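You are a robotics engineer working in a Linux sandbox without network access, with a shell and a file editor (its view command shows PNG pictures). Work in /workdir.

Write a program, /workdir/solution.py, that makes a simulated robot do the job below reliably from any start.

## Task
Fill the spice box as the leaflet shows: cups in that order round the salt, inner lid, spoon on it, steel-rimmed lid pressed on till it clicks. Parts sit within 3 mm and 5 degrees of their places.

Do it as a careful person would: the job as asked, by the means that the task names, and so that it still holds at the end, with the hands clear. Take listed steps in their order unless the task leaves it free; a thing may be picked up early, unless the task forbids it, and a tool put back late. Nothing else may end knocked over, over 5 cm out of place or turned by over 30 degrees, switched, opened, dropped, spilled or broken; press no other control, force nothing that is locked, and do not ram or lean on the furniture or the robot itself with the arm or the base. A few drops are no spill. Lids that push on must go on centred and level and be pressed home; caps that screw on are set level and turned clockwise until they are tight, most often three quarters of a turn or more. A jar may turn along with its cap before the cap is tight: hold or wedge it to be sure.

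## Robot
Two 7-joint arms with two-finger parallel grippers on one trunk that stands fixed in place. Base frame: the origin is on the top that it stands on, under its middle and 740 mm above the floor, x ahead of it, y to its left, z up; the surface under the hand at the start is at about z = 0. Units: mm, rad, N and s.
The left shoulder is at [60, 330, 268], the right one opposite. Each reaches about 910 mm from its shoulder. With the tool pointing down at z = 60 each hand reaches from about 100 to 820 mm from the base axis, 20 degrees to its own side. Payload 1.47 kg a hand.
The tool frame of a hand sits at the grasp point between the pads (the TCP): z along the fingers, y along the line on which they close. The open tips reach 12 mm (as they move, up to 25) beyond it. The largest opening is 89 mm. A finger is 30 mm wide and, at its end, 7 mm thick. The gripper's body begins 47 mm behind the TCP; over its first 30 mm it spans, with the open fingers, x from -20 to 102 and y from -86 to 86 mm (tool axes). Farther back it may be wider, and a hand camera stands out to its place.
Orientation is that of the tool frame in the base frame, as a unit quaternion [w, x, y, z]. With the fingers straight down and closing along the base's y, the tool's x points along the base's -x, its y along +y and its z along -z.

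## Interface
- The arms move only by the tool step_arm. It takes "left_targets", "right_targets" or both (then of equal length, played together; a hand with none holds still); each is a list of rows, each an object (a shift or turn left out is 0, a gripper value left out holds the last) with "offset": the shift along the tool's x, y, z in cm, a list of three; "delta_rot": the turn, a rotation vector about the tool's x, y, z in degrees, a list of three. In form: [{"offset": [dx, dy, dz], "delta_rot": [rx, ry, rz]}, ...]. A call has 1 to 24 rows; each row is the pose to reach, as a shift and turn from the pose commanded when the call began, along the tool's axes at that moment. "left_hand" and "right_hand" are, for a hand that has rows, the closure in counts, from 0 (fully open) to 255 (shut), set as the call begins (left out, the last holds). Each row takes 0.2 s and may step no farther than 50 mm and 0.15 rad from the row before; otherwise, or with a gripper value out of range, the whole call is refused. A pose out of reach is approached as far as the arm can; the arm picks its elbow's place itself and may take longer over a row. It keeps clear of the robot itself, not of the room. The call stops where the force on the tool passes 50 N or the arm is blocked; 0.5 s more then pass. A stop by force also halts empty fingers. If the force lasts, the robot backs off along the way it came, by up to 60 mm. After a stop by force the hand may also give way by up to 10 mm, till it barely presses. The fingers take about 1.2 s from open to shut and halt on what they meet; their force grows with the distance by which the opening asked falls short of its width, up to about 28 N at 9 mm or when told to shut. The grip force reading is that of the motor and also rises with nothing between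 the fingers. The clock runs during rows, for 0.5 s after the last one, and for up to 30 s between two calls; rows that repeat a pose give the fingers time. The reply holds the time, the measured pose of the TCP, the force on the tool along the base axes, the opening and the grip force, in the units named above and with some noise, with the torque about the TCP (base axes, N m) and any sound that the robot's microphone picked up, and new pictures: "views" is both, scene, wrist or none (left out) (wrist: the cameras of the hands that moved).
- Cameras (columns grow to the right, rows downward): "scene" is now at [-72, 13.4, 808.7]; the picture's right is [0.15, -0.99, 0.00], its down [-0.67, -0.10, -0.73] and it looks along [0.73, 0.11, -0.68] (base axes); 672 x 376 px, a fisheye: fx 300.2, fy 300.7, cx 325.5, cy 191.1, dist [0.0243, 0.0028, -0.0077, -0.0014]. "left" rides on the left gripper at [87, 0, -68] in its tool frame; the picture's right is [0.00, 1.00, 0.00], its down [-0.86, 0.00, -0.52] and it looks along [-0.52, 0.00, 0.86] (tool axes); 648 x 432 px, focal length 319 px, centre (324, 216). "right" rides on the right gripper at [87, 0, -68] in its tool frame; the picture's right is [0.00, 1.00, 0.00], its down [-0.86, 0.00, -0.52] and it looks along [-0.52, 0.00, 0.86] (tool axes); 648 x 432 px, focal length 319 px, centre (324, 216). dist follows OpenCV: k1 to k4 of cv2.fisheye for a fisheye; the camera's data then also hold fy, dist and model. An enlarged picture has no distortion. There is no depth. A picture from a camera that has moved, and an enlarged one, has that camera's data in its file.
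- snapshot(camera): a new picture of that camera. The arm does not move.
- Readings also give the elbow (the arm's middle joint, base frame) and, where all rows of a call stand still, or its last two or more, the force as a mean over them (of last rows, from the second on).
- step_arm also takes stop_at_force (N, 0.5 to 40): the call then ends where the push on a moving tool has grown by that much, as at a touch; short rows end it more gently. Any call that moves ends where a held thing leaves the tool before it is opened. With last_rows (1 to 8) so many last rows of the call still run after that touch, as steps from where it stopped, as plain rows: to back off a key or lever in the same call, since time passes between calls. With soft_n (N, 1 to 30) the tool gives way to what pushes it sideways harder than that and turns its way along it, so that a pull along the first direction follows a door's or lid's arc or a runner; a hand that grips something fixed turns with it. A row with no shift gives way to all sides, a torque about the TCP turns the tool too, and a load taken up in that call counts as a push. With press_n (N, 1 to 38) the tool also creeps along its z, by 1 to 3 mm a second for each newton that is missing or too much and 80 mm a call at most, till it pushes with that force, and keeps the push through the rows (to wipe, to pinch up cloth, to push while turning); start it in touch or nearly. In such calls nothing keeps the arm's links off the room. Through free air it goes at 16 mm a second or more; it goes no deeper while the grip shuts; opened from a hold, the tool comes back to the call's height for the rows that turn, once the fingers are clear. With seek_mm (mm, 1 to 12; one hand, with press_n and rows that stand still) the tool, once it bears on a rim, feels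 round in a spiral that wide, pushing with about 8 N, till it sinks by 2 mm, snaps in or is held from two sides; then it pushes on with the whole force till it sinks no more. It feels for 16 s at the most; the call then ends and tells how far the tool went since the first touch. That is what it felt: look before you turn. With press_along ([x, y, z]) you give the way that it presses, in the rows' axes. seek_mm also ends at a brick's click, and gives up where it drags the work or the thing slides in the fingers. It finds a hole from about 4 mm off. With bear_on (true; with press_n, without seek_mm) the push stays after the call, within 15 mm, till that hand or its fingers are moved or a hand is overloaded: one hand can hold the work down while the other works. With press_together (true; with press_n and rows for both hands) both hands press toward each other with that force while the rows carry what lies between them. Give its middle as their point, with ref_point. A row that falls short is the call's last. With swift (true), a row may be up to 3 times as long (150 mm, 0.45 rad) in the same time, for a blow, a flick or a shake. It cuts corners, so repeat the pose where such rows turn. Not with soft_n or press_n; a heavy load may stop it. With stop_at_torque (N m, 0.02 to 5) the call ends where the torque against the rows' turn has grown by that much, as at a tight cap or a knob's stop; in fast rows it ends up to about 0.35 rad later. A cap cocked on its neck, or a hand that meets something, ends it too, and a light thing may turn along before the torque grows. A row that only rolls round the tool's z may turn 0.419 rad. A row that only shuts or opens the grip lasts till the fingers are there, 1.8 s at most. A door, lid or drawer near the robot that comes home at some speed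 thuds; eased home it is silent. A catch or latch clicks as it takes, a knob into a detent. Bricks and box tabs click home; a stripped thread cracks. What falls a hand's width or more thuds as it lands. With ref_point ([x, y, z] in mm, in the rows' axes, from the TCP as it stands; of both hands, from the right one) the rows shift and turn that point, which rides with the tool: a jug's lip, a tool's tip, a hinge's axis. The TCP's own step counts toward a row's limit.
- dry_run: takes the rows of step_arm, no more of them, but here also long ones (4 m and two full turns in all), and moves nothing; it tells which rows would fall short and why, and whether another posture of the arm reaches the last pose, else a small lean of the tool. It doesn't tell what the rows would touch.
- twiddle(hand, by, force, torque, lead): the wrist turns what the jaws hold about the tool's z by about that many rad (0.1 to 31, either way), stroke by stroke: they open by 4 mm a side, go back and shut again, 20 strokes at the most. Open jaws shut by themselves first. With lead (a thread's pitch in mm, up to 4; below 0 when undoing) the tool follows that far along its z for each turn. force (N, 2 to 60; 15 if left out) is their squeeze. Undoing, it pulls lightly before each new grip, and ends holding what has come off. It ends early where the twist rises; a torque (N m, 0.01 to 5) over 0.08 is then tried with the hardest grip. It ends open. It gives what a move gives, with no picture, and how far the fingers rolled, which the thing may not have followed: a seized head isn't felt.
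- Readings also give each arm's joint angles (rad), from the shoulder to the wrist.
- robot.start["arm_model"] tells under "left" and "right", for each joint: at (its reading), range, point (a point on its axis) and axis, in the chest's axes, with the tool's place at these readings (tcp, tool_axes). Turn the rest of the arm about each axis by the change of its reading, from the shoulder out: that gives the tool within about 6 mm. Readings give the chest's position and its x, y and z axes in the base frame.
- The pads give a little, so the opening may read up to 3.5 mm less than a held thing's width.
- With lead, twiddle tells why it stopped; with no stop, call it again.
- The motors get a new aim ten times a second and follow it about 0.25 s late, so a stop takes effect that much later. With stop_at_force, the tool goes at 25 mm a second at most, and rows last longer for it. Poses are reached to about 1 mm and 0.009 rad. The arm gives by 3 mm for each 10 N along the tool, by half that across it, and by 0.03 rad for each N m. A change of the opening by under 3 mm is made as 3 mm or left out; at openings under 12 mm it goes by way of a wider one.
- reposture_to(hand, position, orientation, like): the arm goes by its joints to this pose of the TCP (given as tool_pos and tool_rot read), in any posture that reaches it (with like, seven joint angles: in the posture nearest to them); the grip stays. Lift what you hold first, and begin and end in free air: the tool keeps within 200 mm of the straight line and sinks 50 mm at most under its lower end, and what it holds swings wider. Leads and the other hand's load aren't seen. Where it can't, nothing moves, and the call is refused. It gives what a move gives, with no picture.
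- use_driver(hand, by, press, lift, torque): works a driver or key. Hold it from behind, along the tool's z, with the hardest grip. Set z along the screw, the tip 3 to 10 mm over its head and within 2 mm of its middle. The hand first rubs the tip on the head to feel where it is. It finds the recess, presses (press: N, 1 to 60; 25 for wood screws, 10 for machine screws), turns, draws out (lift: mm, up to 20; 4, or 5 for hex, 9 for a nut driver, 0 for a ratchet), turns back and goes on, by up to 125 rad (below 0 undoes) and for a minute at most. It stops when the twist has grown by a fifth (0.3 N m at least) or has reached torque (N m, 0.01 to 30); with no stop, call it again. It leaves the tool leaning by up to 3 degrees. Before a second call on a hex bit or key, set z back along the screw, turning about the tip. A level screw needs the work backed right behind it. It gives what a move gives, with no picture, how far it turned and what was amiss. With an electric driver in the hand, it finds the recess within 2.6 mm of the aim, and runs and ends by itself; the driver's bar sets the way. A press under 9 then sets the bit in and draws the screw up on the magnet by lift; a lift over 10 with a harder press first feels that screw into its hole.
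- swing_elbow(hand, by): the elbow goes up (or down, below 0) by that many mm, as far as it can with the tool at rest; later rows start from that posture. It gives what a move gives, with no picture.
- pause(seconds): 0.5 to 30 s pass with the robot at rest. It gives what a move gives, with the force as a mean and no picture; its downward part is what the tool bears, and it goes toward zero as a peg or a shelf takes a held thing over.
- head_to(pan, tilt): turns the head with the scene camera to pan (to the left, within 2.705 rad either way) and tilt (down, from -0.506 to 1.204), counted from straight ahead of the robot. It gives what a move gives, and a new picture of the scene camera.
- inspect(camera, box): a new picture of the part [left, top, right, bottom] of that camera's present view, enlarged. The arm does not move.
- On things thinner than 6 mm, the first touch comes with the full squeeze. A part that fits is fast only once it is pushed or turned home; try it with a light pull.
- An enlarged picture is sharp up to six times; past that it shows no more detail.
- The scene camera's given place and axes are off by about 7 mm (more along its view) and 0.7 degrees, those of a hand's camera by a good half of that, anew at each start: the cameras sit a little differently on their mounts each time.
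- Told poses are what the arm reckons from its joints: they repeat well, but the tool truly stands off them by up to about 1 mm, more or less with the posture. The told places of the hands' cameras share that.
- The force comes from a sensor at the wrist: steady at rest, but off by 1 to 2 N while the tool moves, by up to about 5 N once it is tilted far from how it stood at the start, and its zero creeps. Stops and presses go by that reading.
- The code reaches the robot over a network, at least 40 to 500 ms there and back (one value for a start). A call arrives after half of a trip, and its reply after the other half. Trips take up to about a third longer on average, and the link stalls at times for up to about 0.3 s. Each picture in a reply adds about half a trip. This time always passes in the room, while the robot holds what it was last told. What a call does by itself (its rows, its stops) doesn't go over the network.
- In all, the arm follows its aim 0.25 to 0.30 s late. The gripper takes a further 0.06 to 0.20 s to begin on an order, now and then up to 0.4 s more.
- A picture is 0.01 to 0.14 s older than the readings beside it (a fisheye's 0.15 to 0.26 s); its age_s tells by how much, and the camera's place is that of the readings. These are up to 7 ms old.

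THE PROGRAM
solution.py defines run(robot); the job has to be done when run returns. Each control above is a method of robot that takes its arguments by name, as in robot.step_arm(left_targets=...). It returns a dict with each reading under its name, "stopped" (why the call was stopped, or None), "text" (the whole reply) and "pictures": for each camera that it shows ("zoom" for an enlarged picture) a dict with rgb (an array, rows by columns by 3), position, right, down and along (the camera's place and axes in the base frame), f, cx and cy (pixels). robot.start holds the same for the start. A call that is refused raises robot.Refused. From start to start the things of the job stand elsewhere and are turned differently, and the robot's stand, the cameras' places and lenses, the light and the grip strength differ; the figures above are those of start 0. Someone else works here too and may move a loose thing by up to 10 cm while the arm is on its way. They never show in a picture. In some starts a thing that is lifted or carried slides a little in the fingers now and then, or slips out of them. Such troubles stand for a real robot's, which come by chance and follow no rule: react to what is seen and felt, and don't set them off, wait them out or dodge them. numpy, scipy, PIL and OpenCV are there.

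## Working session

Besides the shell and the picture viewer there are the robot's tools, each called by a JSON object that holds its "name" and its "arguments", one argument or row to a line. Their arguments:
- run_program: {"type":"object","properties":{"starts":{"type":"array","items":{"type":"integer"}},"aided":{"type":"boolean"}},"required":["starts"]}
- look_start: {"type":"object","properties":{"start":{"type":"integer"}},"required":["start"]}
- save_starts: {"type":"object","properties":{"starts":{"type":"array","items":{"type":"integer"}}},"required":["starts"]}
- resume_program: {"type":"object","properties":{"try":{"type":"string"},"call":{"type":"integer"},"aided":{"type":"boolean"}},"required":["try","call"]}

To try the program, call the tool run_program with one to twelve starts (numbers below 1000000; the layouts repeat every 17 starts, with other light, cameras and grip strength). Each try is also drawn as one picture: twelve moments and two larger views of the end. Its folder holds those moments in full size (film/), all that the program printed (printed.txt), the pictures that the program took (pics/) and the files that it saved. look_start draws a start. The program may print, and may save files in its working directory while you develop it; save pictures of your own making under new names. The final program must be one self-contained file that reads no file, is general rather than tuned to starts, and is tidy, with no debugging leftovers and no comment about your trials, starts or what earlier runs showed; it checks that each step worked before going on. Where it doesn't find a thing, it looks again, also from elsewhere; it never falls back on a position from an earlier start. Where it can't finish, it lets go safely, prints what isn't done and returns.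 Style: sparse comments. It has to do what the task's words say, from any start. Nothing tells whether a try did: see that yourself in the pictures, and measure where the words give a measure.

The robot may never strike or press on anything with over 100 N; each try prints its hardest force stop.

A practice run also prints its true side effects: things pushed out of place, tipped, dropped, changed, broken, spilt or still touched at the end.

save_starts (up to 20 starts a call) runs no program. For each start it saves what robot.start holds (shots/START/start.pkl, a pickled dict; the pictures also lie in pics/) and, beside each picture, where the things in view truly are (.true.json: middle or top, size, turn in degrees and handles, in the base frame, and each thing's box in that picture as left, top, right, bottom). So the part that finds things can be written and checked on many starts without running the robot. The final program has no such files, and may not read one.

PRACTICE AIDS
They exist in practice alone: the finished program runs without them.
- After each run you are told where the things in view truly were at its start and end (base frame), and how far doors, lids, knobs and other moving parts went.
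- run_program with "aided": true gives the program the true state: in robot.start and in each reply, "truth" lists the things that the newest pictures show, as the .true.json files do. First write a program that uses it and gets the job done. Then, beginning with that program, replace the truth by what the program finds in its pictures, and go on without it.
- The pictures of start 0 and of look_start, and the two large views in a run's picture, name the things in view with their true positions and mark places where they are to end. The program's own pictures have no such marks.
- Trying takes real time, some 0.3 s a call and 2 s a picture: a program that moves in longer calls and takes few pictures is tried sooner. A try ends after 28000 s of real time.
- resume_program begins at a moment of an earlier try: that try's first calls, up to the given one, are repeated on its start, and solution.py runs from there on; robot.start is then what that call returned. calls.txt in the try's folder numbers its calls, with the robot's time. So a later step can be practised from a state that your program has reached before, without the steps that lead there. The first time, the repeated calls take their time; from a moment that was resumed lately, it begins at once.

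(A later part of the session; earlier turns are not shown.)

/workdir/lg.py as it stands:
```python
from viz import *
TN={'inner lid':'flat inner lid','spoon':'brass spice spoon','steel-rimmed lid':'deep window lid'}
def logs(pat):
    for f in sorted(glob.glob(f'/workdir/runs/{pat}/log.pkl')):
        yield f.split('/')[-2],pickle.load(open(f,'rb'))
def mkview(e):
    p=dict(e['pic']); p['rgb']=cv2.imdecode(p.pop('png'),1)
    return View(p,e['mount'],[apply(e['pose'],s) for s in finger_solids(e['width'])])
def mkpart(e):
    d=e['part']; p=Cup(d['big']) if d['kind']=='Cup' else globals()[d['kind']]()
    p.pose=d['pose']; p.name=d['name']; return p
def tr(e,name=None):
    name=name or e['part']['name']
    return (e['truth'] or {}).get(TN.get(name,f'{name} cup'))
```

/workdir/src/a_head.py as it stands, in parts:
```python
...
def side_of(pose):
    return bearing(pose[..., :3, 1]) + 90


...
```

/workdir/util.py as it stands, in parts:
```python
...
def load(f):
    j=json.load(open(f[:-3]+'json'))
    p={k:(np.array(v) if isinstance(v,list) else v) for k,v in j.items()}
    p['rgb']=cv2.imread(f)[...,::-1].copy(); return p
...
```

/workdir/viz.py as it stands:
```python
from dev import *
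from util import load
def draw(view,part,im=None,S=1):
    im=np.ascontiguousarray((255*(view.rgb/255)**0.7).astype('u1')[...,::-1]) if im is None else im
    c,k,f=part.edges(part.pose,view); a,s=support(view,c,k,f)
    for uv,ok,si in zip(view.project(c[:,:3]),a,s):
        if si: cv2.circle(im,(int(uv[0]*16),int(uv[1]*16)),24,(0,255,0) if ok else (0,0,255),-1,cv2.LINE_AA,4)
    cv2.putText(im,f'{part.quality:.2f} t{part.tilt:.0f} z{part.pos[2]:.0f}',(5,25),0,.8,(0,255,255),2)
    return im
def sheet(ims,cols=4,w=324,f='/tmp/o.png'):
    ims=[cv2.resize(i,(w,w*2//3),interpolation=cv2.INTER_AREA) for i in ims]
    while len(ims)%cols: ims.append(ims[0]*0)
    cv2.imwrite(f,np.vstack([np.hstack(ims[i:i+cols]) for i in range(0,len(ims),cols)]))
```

```bash
cd /workdir && grep -v "   spot" runs/023_start183/printed.txt | head -40 | cut -c1-200; sed -n 1,60p runs/023_start183/calls.txt | cut -c1-220 | grep -v "inspect"; cat t23.py; python3 t23.py '02*' 2>&1 | tail -60
```

```text
   swing not clear [ 51.  26.   3. -18. -34. -47. -57. -64. -68. -69. -66. -60. -52. -41. -30. -17.  -5.   1.   6.  13.  20.  27.  35.  43.  51.]
   swing not clear [ 51.  26.   3. -18. -34. -47. -57. -64. -68. -69. -66. -60. -52. -41. -30. -17.  -5.   1.   6.  13.  20.  27.  35.  43.  51.]
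   swing not clear [ 51.  27.   4. -16. -33. -47. -57. -65. -70. -73. -72. -68. -62. -53. -43. -32. -19.  -9.  -3.   5.  13.  22.  31.  41.  51.]
   swing not clear [ 51.  27.   4. -16. -33. -47. -57. -65. -70. -73. -72. -68. -62. -53. -43. -32. -19.  -9.  -3.   5.  13.  22.  31.  41.  51.]
   swing not clear [ 51.  27.   5. -14. -31. -44. -55. -63. -68. -70. -70. -67. -63. -57. -48. -39. -28. -16.  -2.  12.  26.  42.  58.  75.  92.]
   swing not clear [ 51.  27.   5. -14. -31. -44. -55. -63. -68. -70. -70. -67. -63. -57. -48. -39. -28. -16.  -2.  12.  26.  42.  58.  75.  92.]
   swing not clear [ 51.  27.   4. -16. -33. -47. -57. -65. -70. -73. -72. -68. -62. -53. -43. -32. -19.  -9.  -3.   5.  13.  22.  31.  41.  51.]
   swing not clear [ 51.  27.   4. -16. -33. -47. -57. -65. -70. -73. -72. -68. -62. -53. -43. -32. -19.  -9.  -3.   5.  13.  22.  31.  41.  51.]
   swing not clear [ 51.  28.   6. -11. -26. -38. -45. -48. -46. -40. -29. -29. -28. -24. -18. -10.   1.  13.  23.  34.  46.  59.  71.  83.  92.]
   swing not clear [ 51.  28.   6. -11. -26. -38. -45. -48. -46. -40. -29. -29. -28. -24. -18. -10.   1.  13.  23.  34.  46.  59.  71.  83.  92.]
   swing not clear [ 51.  27.   4. -16. -33. -47. -57. -65. -70. -73. -72. -68. -62. -53. -43. -32. -19.  -9.  -3.   5.  13.  22.  31.  41.  51.]
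   swing not clear [ 51.  27.   4. -16. -33. -47. -57. -65. -70. -73. -72. -68. -62. -53. -43. -32. -19.  -9.  -3.   5.  13.  22.  31.  41.  51.]
leaflet 0.44 [274. 120.   5.] -27
   swing not clear [-160. -166. -172. -176. -178. -179. -179. -180. -179. -176. -172. -167. -160. -151. -141. -130. -117. -102.  -87.  -70.  -51.  -32.  -13.    2.   18.]
   swing not clear [-160. -166. -172. -176. -178. -179. -179. -180. -179. -176. -172. -167. -160. -151. -141. -130. -117. -102.  -87.  -70.  -51.  -32.  -13.    2.   18.]
   swing not clear [-206. -210. -213. -215. -215. -214. -213. -211. -208. -202. -196. -188. -178. -167. -154. -140. -125. -109.  -92.  -73.  -54.  -33.  -14.    2.   18.]
   swing not clear [-206. -210. -213. -214. -213. -214. -213. -210. -206. -201. -194. -185. -175. -164. -151. -137. -121. -105.  -87.  -68.  -55.  -41.  -26.  -10.    7.]
   swing not clear [ -99. -106. -112. -118. -124. -129. -133. -137. -140. -143. -146. -149. -152. -154. -155. -155. -154. -151. -147. -142. -134. -125. -113. -100.  -84.]
   swing not clear [ -99. -106. -112. -118. -124. -129. -133. -137. -140. -143. -146. -149. -152. -154. -155. -155. -154. -151. -147. -142. -134. -125. -113. -100.  -84.]
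   swing not clear [-213. -215. -217. -218. -218. -218. -217. -216. -214. -211. -208. -205. -200. -195. -189. -182. -175. -166. -157. -147. -136. -124. -112.  -98.  -84.]
   swing not clear [-65. -69. -74. -78. -82. -85. -88. -91. -93. -95. -96. -97. -97. -97. -96. -96. -97. -97. -97. -96. -95. -93. -91. -88. -84.]
leaflet 0.49 [266.  96.   5.] -24
   swing not clear [-52. -57. -61. -65. -68. -70. -71. -72. -71. -70. -69. -66. -63. -62. -61. -58. -55. -51. -47. -41. -37. -40. -42. -44. -46.]
   swing not clear [-52. -57. -61. -65. -68. -70. -71. -72. -71. -70. -69. -66. -63. -62. -61. -58. -55. -51. -47. -41. -37. -40. -42. -44. -46.]
   swing not clear [-52. -55. -59. -62. -64. -65. -66. -66. -66. -65. -63. -60. -57. -56. -55. -53. -50. -47. -43. -38. -33. -27. -20. -12.  -5.]
   swing not clear [-51. -56. -61. -64. -67. -69. -71. -71. -71. -70. -68. -66. -63. -62. -60. -58. -55. -51. -47. -41. -37. -40. -42. -44. -46.]
   swing not clear [-51. -55. -59. -61. -63. -65. -66. -66. -66. -64. -63. -60. -57. -56. -55. -53. -50. -47. -43. -38. -33. -27. -20. -12.  -5.]
calibrate right 0.83 [339.31 -50.76  12.    -0.06] [-0.31 -2.62  5.55  0.01 -0.76  0.03]
   swing not clear [ -24.  -36.  -50.  -65.  -79.  -93. -106. -117. -126. -133. -139. -142. -153. -162. -169. -174. -177. -177. -175. -171. -164. -157. -149. -140. -128.]
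   swing not clear [ -16.  -34.  -50.  -65.  -79.  -93. -105. -115. -123. -129. -134. -139. -149. -158. -165. -169. -171. -171. -169. -165. -159. -153. -147. -138. -128.]
   swing not clear [  23.    8.   -6.  -19.  -31.  -48.  -65.  -80.  -93. -106. -117. -126. -134. -141. -146. -149. -151. -151. -150. -149. -148. -145. -141. -135. -128.]
   swing not clear [  23.    7.   -8.  -23.  -36.  -53.  -72.  -89. -104. -119. -132. -144. -154. -163. -170. -176. -181. -183. -185. -184. -185. -184. -181. -177. -172.]
   swing not clear [161. 171. 178. 186. 192. 171. 147. 127. 106.  84.  66.  52.  42.  35.  22.   6.  -6. -14. -23. -32. -37. -40. -39. -36. -30.]
   swing not clear [161. 171. 178. 186. 192. 171. 147. 127. 106.  84.  66.  52.  42.  35.  22.   6.  -6. -14. -23. -32. -37. -40. -39. -36. -30.]
   swing not clear [161. 170. 175. 181. 187. 177. 154. 134. 114.  94.  76.  63.  52.  45.  33.  17.   4.  -5. -12. -17. -18. -14.  -6.   7.  24.]
   swing not clear [200. 203. 212. 201. 172. 145. 122. 102.  80.  60.  43.  31.  22.  17.   3. -11. -21. -27. -36. -42. -45. -46. -43. -38. -30.]
   swing not clear [200. 202. 209. 204. 176. 150. 127. 108.  87.  68.  51.  39.  30.  25.  12.  -2. -13. -19. -25. -27. -26. -20.  -9.   5.  24.]
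   refused left [330. -52. 190.] [ 0.9  0.1 -0.   2.1  0.1  1.1 -2.2] it found no way there; nothing moved
   refused left [330. -52. 330.] [ 0.9 -0.  -0.   1.7  0.1  1.4 -2.1] it found no way there; nothing moved
   refused left [ 377. -102.  147.] [ 0.9  0.3  0.   1.9  0.   0.9 -0. ] it found no way there; nothing moved
1 1.2 s step_arm
2 3.8 s reposture_to
3 3.9 s snapshot
23 67.3 s reposture_to
24 67.4 s snapshot
31 92.1 s reposture_to
32 96.0 s reposture_to
33 98.6 s reposture_to
34 98.7 s snapshot
56 143.8 s reposture_to
57 143.9 s snapshot
from lg import *
for r,L in logs(sys.argv[1]):
    for a,b in zip(L,L[1:]):
        if a['stack'][1]=='take' and b['stack'][:3]==['look','locate','work_on']:
            n=a['part']['name'] or 'urad dal'; t0=tr(a,n); t1=[tr(e,n) for e in L if e['t']>=b['t'] and tr(e,n)][0]
            print(r[9:],n,'t',a['t'],'from',t0['centre'],t0['tilt'],'tool',b['pose'][:3,3],'belief',b['part']['pose'][:3,3],'to',t1['centre'],t1['tilt'])
149 spoon t 702.1 from [308.0, -428.0, 26.0] 0 tool [ 297.8 -239.4  174.6] belief [ 298.06 -239.56   25.  ] to [301.0, -305.0, 18.0] 0
152 spoon t 612.4 from [308.0, -428.0, 26.0] 0 tool [ 303.1 -311.8  174.1] belief [ 302.44 -312.25   25.  ] to [305.0, -376.0, 23.0] 7
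155 spoon t 605.0 from [308.0, -428.0, 26.0] 0 tool [ 297.4 -237.7  174.9] belief [ 297.28 -237.76   25.  ] to [301.0, -298.0, 18.0] 0
158 mustard seed t 249.0 from [252.0, -1.0, 29.0] 0 tool [234.1  64.4 175.5] belief [234.22  63.85  28.98] to [253.0, -2.0, 29.0] 0
158 cumin seed t 431.4 from [498.0, -85.0, 29.0] 0 tool [ 434.3 -102.8  174.7] belief [ 433.86 -103.51   25.  ] to [480.0, -67.0, 32.0] 84
161 salt t 175.2 from [283.0, 189.0, 29.0] 0 tool [225.9 185.1 175.6] belief [204.99 207.    29.29] to [283.0, 189.0, 29.0] 0
161 mustard seed t 318.1 from [235.0, 114.0, 29.0] 0 tool [325.5  43.8 174.9] belief [325.03  44.21  25.  ] to [265.0, 96.0, 32.0] 84
162 coriander seed t 316.3 from [148.0, -86.0, 17.0] 0 tool [306.4  37.  174.9] belief [306.9   36.72  25.  ] to [213.0, -6.0, 32.0] 84
162 coriander seed t 342.4 from [213.0, -6.0, 32.0] 84 tool [220.1 -14.4 174.5] belief [214.38 -15.94  25.  ] to [180.0, -250.0, 20.0] 84
162 cumin seed t 535.1 from [494.0, 218.0, 29.0] 0 tool [383.8 180.7 175.1] belief [383.73 181.18  25.  ] to [410.0, 152.0, 67.0] 99
165 cumin seed t 432.8 from [487.0, 42.0, 29.0] 0 tool [435.8  22.8 174.7] belief [435.5   22.81  25.  ] to [482.0, 43.0, 29.0] 0
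165 inner lid t 508.9 from [420.0, 195.0, 22.0] 0 tool [418.2 195.3 174.5] belief [419.57 194.69  25.  ] to [421.0, 195.0, 22.0] 0
166 urad dal t 199.7 from [170.0, -329.0, 17.0] 0 tool [ 264.4 -148.7  175.6] belief [ 250.59 -173.53   25.  ] to [269.0, -243.0, 32.0] 84
166 turmeric t 397.7 from [207.0, -241.0, 29.0] 0 tool [ 243.9 -175.8  174.9] belief [ 247.67 -187.89   25.  ] to [227.0, -251.0, 32.0] 84
167 chilli powder t 184.9 from [168.0, 135.0, 17.0] 0 tool [250.4   4.3 174.7] belief [252.15  17.67  25.  ] to [168.0, 79.0, 20.0] 84
169 turmeric t 377.0 from [248.0, -358.0, 29.0] 0 tool [ 275.9 -420.7  175.3] belief [ 246.97 -411.41   28.85] to [248.0, -358.0, 29.0] 0
170 chilli powder t 204.8 from [184.0, 297.0, 23.0] 27 tool [220.9 273.  175. ] belief [184.94 295.26  24.69] to [184.0, 297.0, 23.0] 27
170 turmeric t 309.1 from [215.0, -207.0, 29.0] 0 tool [ 294.  -149.2  174.7] belief [ 280.99 -153.54   25.  ] to [236.0, -211.0, 29.0] 0
170 cardamom t 384.9 from [473.0, -149.0, 29.0] 0 tool [495.5 -66.7 174. ] belief [495.65 -66.46  30.26] to [473.0, -149.0, 29.0] 0
170 cardamom t 398.9 from [473.0, -149.0, 29.0] 0 tool [ 432.5 -140.3  175.2] belief [ 432.93 -140.7    25.  ] to [416.0, -157.0, 32.0] 84
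170 cumin seed t 548.2 from [500.0, 0.0, 29.0] 0 tool [363.3 -29.8 175.3] belief [363.02 -29.29  25.  ] to [413.0, -20.0, 67.0] 0
170 spoon t 663.1 from [308.0, -428.0, 26.0] 0 tool [ 301.9 -314.9  175.7] belief [ 301.1  -314.83   25.  ] to [305.0, -379.0, 23.0] 8
171 urad dal t 150.7 from [157.0, -410.0, 17.0] 0 tool [ 304.6 -274.9  175.2] belief [ 282.7  -290.29   25.  ] to [229.0, -395.0, 32.0] 84
171 spoon t 645.1 from [308.0, -528.0, 26.0] 0 tool [ 292.5 -225.1  174.5] belief [ 292.03 -224.2    25.  ] to [296.0, -291.0, 18.0] 0
171 steel-rimmed lid t 702.6 from [480.0, -381.0, 36.0] 0 tool [ 383.  -218.6  175.2] belief [ 383.6  -219.27   25.  ] to [409.0, -258.0, 66.0] 17
172 chilli powder t 231.9 from [181.0, 40.0, 22.0] 23 tool [197.7  47.9 174.7] belief [210.63  43.84  25.  ] to [72.0, 96.0, 20.0] 84
172 chilli powder t 329.8 from [277.0, 201.0, 29.0] 0 tool [275.9 201.  175.8] belief [276.58 201.13  29.24] to [238.0, 157.0, 29.0] 0
172 inner lid t 579.0 from [420.0, 195.0, 22.0] 0 tool [387.3  97.  174.9] belief [386.75  96.94  25.  ] to [399.0, 126.0, 48.0] 16
172 spoon t 627.6 from [308.0, -428.0, 26.0] 0 tool [ 299.6 -275.1  174.8] belief [ 299.83 -276.12   25.  ] to [301.0, -345.0, 18.0] 0
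172 spoon t 678.0 from [301.0, -345.0, 18.0] 0 tool [ 301.1 -346.   173.8] belief [ 300.68 -345.94   12.04] to [301.0, -345.0, 18.0] 0
173 urad dal t 150.7 from [209.0, -494.0, 29.0] 0 tool [ 299.7 -312.4  174.8] belief [ 299.46 -311.93   25.  ] to [140.0, -390.0, 20.0] 84
173 chilli powder t 266.6 from [181.0, 49.0, 22.0] 24 tool [282.5   1.7 175.1] belief [285.44  -3.97  25.  ] to [260.0, -1.0, 29.0] 0
173 turmeric t 340.4 from [207.0, -265.0, 29.0] 0 tool [ 375.8 -112.3  174.3] belief [ 388.23 -114.3    25.  ] to [177.0, -314.0, 17.0] 180
173 cumin seed t 586.5 from [500.0, -50.0, 29.0] 0 tool [427.8 -66.3 174.9] belief [427.68 -66.23  25.  ] to [510.0, -41.0, 32.0] 84
173 steel-rimmed lid t 763.2 from [505.0, -379.0, 36.0] 0 tool [ 408.1 -212.   175.7] belief [ 407.79 -212.3    25.  ] to [433.0, -255.0, 62.0] 15
174 cardamom t 385.4 from [520.0, -244.0, 29.0] 0 tool [ 357.1 -220.2  174.9] belief [ 356.99 -219.98   25.  ] to [386.0, -194.0, 64.0] 60
174 cumin seed t 526.1 from [486.0, -63.0, 29.0] 0 tool [402.2 -98.3 174.6] belief [401.78 -98.32  25.  ] to [478.0, -75.0, 32.0] 84
174 spoon t 701.6 from [308.0, -528.0, 26.0] 0 tool [ 301.6 -375.1  175.5] belief [ 301.2  -375.86   25.  ] to [305.0, -450.0, 18.0] 0
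176 mustard seed t 236.7 from [176.0, 137.0, 17.0] 0 tool [334.8  26.7 175.4] belief [334.72  27.    25.  ] to [282.0, 61.0, 29.0] 0
176 cumin seed t 397.8 from [500.0, 0.0, 29.0] 0 tool [394.7 -31.2 175.3] belief [395.31 -31.07  25.  ] to [428.0, -37.0, 67.0] 54
176 spoon t 966.2 from [308.0, -428.0, 26.0] 0 tool [ 306.1 -210.2  174.4] belief [ 305.83 -209.79   25.  ] to [306.0, -268.0, 18.0] 0
177 chilli powder t 290.0 from [204.0, 167.0, 29.0] 0 tool [260.9  45.2 174.9] belief [261.12  58.11  25.  ] to [260.0, 112.0, 32.0] 84
177 coriander seed t 499.5 from [245.0, -343.0, 29.0] 0 tool [ 358.7 -248.5  174.3] belief [ 349.03 -241.09   25.  ] to [325.0, -307.0, 32.0] 84
177 inner lid t 739.4 from [420.0, 95.0, 22.0] 0 tool [372.7 -50.9 175.8] belief [373.91 -51.29  25.  ] to [383.0, -19.0, 58.0] 23
179 urad dal t 152.0 from [210.0, -206.0, 29.0] 0 tool [ 230.5 -184.2  174.5] belief [ 210.04 -205.7    29.13] to [275.0, -145.0, 29.0] 0
179 turmeric t 281.0 from [175.0, 195.0, 17.0] 0 tool [331.7 161.1 174.6] belief [319.64 163.64  25.  ] to [273.0, 149.0, 33.0] 0
180 salt t 125.0 from [215.0, 356.0, 29.0] 0 tool [271.8 371.9 175.4] belief [226.31 359.21  25.  ] to [223.0, 361.0, 29.0] 0
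180 chilli powder t 216.0 from [173.0, 21.0, 17.0] 0 tool [205.1  24.2 175. ] belief [204.76  23.26  25.  ] to [141.0, 29.0, 17.0] 0
180 red lentil t 384.6 from [154.0, 183.0, 17.0] 0 tool [248.3 -28.1 174.4] belief [253.07 -15.74  25.  ] to [176.0, -231.0, 20.0] 84
180 red lentil t 443.6 from [176.0, -231.0, 20.0] 84 tool [ 214.4 -156.4  175.4] belief [ 200.27 -178.42   25.  ] to [178.0, -141.0, 20.0] 84
180 spoon t 786.6 from [308.0, -428.0, 26.0] 0 tool [ 295.5 -199.6  175.1] belief [ 295.95 -199.22   25.  ] to [300.0, -272.0, 18.0] 0
182 salt t 136.0 from [153.0, 193.0, 17.0] 0 tool [338.1 -49.9 175.5] belief [323.94 -27.45  25.  ] to [301.0, 1.0, 47.0] 0
182 coriander seed t 335.7 from [177.0, -424.0, 17.0] 0 tool [ 291.9 -249.6  174.4] belief [ 288.23 -262.34   25.  ] to [294.0, -354.0, 32.0] 84
182 spoon t 578.5 from [308.0, -428.0, 26.0] 0 tool [ 303.1 -276.   175. ] belief [ 303.34 -276.03   25.  ] to [306.0, -341.0, 18.0] 0
185 urad dal t 169.6 from [120.0, -125.0, 17.0] 0 tool [143.2 -77.5 174.3] belief [147.16 -79.96  17.33] to [120.0, -125.0, 17.0] 0
185 mustard seed t 237.5 from [156.0, 248.0, 17.0] 0 tool [261.9 215.4 174.2] belief [235.67 219.48  25.  ] to [207.0, 194.0, 32.0] 84
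185 cardamom t 404.3 from [314.0, -161.0, 29.0] 0 tool [327.7 -73.5 174.8] belief [327.8  -72.85  25.  ] to [291.0, -102.0, 32.0] 84
185 spoon t 580.7 from [308.0, -328.0, 26.0] 0 tool [293.5 -63.5 175.3] belief [293.23 -63.15  25.  ] to [298.0, -127.0, 18.0] 0
186 chilli powder t 304.4 from [166.0, -205.0, 17.0] 0 tool [282.1 -82.2 174.5] belief [276.29 -70.35  25.  ] to [112.0, -132.0, 17.0] 0
186 cardamom t 469.0 from [509.0, -134.0, 29.0] 0 tool [ 356.7 -116.9  175.1] belief [ 356.97 -117.56   25.  ] to [344.0, -118.0, 44.0] 109
```

{"name": "save_starts", "arguments": {
  "starts": [183]
}}

```text
shots/183: start.pkl, pics/000_scene.true.json, pics/000_right.true.json, pics/000_left.true.json
```

```bash
cd /workdir && cat > t51.py <<'E'
from lg import *
st=pickle.load(open('shots/183/start.pkl','rb'))
for k in st:
    if 'joint' in k or 'tool_' in k or 'chest' in k: print(k,st[k])
for h in ('left','right'): print(h,st['arm_model'][h]['at'],st['arm_model'][h]['range'])
for r,L in logs('023_start183'):
    for e in L:
        if e['stack'][0]=='look': print(e['t'],e['hand'],e['pose'][:3,3],round(float(side_of(e['pose']))),e['stack'][:4])
E
python3 t51.py; ls runs/023_start183; ls shots
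```

```text
left_tool_pos [373.3, 274.0, 364.0]
left_tool_rot [0.0, -0.001, 1.0, 0.0]
left_joint angles [1.421, -0.878, -0.726, 2.098, -0.546, 1.749, -2.342]
right_tool_pos [549.5, -330.6, 215.9]
right_tool_rot [0.0, 0.001, 1.0, 0.0]
right_joint angles [-1.299, 0.808, 1.655, 1.925, -0.822, 1.386, -2.552]
chest position [-0.1, -0.2, 268.0]
chest axes [[1.0, 0.0, 0.0], [0.0, 1.0, 0.0], [0.0, 0.0, 1.0]]
left [1.42052, -0.87877, -0.72606, 2.09841, -0.54542, 1.74795, -2.34223] [[-3.05433, 3.05433], [-2.02458, 2.05949], [-3.05433, 3.05433], [-0.05236, 3.15905], [-3.05433, 3.05433], [-1.65806, 3.10669], [-3.05433, 3.05433]]
right [-1.2994, 0.80861, 1.6544, 1.92545, -0.82275, 1.38632, -2.55237] [[-3.05433, 3.05433], [-2.02458, 2.05949], [-3.05433, 3.05433], [-0.05236, 3.15905], [-3.05433, 3.05433], [-1.65806, 3.10669], [-3.05433, 3.05433]]
3.8 left [350.5 259.4 376.6] 270 ['look', 'look_down', 'overviews', 'survey']
67.3 left [349.9 300.4 377.5] 90 ['look', 'look_down', 'overviews', 'survey']
98.6 left [295.4  99.2 376.3] -30 ['look', 'look_down', 'overviews', 'survey']
143.8 left [260.1 430.2 376.7] 0 ['look', 'look_down', 'overviews', 'survey']
168.6 left [380.4 165.4 376.8] 60 ['look', 'look_down', 'overviews', 'survey']
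216.5 right [ 260.6 -430.2  376.6] 0 ['look', 'look_down', 'overviews', 'survey']
235.5 right [338.4 -58.  189.9] -74 ['look', 'look_down', 'calibrate', 'survey']
238.9 right [379.9  -3.9 147.1] 46 ['look', 'look_down', 'calibrate', 'survey']
243.2 right [326.7 -46.4 189.6] 166 ['look', 'look_down', 'calibrate', 'survey']
245.4 right [335.1 -59.2 231.1] 86 ['look', 'look_down', 'calibrate', 'survey']
calls.txt
film
film.png
log.pkl
pics
printed.txt
solution.py
0
1
10
11
12
13
14
15
16
183
2
3
4
5
6
7
8
9
```

{"name": "save_starts", "arguments": {
  "starts": [200,201,202,203,204,205,206,207,208,209,210,211,212,213,214,215,216,217,218,219]
}}

```text
shots/200: start.pkl, pics/000_scene.true.json, pics/000_right.true.json, pics/000_left.true.json
shots/201: start.pkl, pics/000_scene.true.json, pics/000_right.true.json, pics/000_left.true.json
shots/202: start.pkl, pics/000_scene.true.json, pics/000_right.true.json, pics/000_left.true.json
shots/203: start.pkl, pics/000_scene.true.json, pics/000_right.true.json, pics/000_left.true.json
shots/204: start.pkl, pics/000_scene.true.json, pics/000_right.true.json, pics/000_left.true.json
shots/205: start.pkl, pics/000_scene.true.json, pics/000_right.true.json, pics/000_left.true.json
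shots/206: start.pkl, pics/000_scene.true.json, pics/000_right.true.json, pics/000_left.true.json
shots/207: start.pkl, pics/000_scene.true.json, pics/000_right.true.json, pics/000_left.true.json
shots/208: start.pkl, pics/000_scene.true.json, pics/000_right.true.json, pics/000_left.true.json
shots/209: start.pkl, pics/000_scene.true.json, pics/000_right.true.json, pics/000_left.true.json
shots/210: start.pkl, pics/000_scene.true.json, pics/000_right.true.json, pics/000_left.true.json
shots/211: start.pkl, pics/000_scene.true.json, pics/000_right.true.json, pics/000_left.true.json
shots/212: start.pkl, pics/000_scene.true.json, pics/000_right.true.json, pics/000_left.true.json
shots/213: start.pkl, pics/000_scene.true.json, pics/000_right.true.json, pics/000_left.true.json
shots/214: start.pkl, pics/000_scene.true.json, pics/000_right.true.json, pics/000_left.true.json
shots/215: start.pkl, pics/000_scene.true.json, pics/000_right.true.json, pics/000_left.true.json
shots/216: start.pkl, pics/000_scene.true.json, pics/000_right.true.json, pics/000_left.true.json
shots/217: start.pkl, pics/000_scene.true.json, pics/000_right.true.json, pics/000_left.true.json
shots/218: start.pkl, pics/000_scene.true.json, pics/000_right.true.json, pics/000_left.true.json
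shots/219: start.pkl, pics/000_scene.true.json, pics/000_right.true.json, pics/000_left.true.json
```

{"name": "save_starts", "arguments": {
  "starts": [220,221,222,223,224,225,226,227,228,229,230,231,232,233,234,235,236,237,238,239]
}}

```text
shots/220: start.pkl, pics/000_scene.true.json, pics/000_right.true.json, pics/000_left.true.json
shots/221: start.pkl, pics/000_scene.true.json, pics/000_right.true.json, pics/000_left.true.json
shots/222: start.pkl, pics/000_scene.true.json, pics/000_right.true.json, pics/000_left.true.json
shots/223: start.pkl, pics/000_scene.true.json, pics/000_right.true.json, pics/000_left.true.json
shots/224: start.pkl, pics/000_scene.true.json, pics/000_right.true.json, pics/000_left.true.json
shots/225: start.pkl, pics/000_scene.true.json, pics/000_right.true.json, pics/000_left.true.json
shots/226: start.pkl, pics/000_scene.true.json, pics/000_right.true.json, pics/000_left.true.json
shots/227: start.pkl, pics/000_scene.true.json, pics/000_right.true.json, pics/000_left.true.json
shots/228: start.pkl, pics/000_scene.true.json, pics/000_right.true.json, pics/000_left.true.json
shots/229: start.pkl, pics/000_scene.true.json, pics/000_right.true.json, pics/000_left.true.json
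shots/230: start.pkl, pics/000_scene.true.json, pics/000_right.true.json, pics/000_left.true.json
shots/231: start.pkl, pics/000_scene.true.json, pics/000_right.true.json, pics/000_left.true.json
shots/232: start.pkl, pics/000_scene.true.json, pics/000_right.true.json, pics/000_left.true.json
shots/233: start.pkl, pics/000_scene.true.json, pics/000_right.true.json, pics/000_left.true.json
shots/234: start.pkl, pics/000_scene.true.json, pics/000_right.true.json, pics/000_left.true.json
shots/235: start.pkl, pics/000_scene.true.json, pics/000_right.true.json, pics/000_left.true.json
shots/236: start.pkl, pics/000_scene.true.json, pics/000_right.true.json, pics/000_left.true.json
shots/237: start.pkl, pics/000_scene.true.json, pics/000_right.true.json, pics/000_left.true.json
shots/238: start.pkl, pics/000_scene.true.json, pics/000_right.true.json, pics/000_left.true.json
shots/239: start.pkl, pics/000_scene.true.json, pics/000_right.true.json, pics/000_left.true.json
```

{"name": "save_starts", "arguments": {
  "starts": [240,241,242,243,244,245,246,247,248,249,250,251,252,253,254,255,256,257,258,259]
}}

```text
shots/240: start.pkl, pics/000_scene.true.json, pics/000_right.true.json, pics/000_left.true.json
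shots/241: start.pkl, pics/000_scene.true.json, pics/000_right.true.json, pics/000_left.true.json
shots/242: start.pkl, pics/000_scene.true.json, pics/000_right.true.json, pics/000_left.true.json
shots/243: start.pkl, pics/000_scene.true.json, pics/000_right.true.json, pics/000_left.true.json
shots/244: start.pkl, pics/000_scene.true.json, pics/000_right.true.json, pics/000_left.true.json
shots/245: start.pkl, pics/000_scene.true.json, pics/000_right.true.json, pics/000_left.true.json
shots/246: start.pkl, pics/000_scene.true.json, pics/000_right.true.json, pics/000_left.true.json
shots/247: start.pkl, pics/000_scene.true.json, pics/000_right.true.json, pics/000_left.true.json
shots/248: start.pkl, pics/000_scene.true.json, pics/000_right.true.json, pics/000_left.true.json
shots/249: start.pkl, pics/000_scene.true.json, pics/000_right.true.json, pics/000_left.true.json
shots/250: start.pkl, pics/000_scene.true.json, pics/000_right.true.json, pics/000_left.true.json
shots/251: start.pkl, pics/000_scene.true.json, pics/000_right.true.json, pics/000_left.true.json
shots/252: start.pkl, pics/000_scene.true.json, pics/000_right.true.json, pics/000_left.true.json
shots/253: start.pkl, pics/000_scene.true.json, pics/000_right.true.json, pics/000_left.true.json
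shots/254: start.pkl, pics/000_scene.true.json, pics/000_right.true.json, pics/000_left.true.json
shots/255: start.pkl, pics/000_scene.true.json, pics/000_right.true.json, pics/000_left.true.json
shots/256: start.pkl, pics/000_scene.true.json, pics/000_right.true.json, pics/000_left.true.json
shots/257: start.pkl, pics/000_scene.true.json, pics/000_right.true.json, pics/000_left.true.json
shots/258: start.pkl, pics/000_scene.true.json, pics/000_right.true.json, pics/000_left.true.json
shots/259: start.pkl, pics/000_scene.true.json, pics/000_right.true.json, pics/000_left.true.json
```

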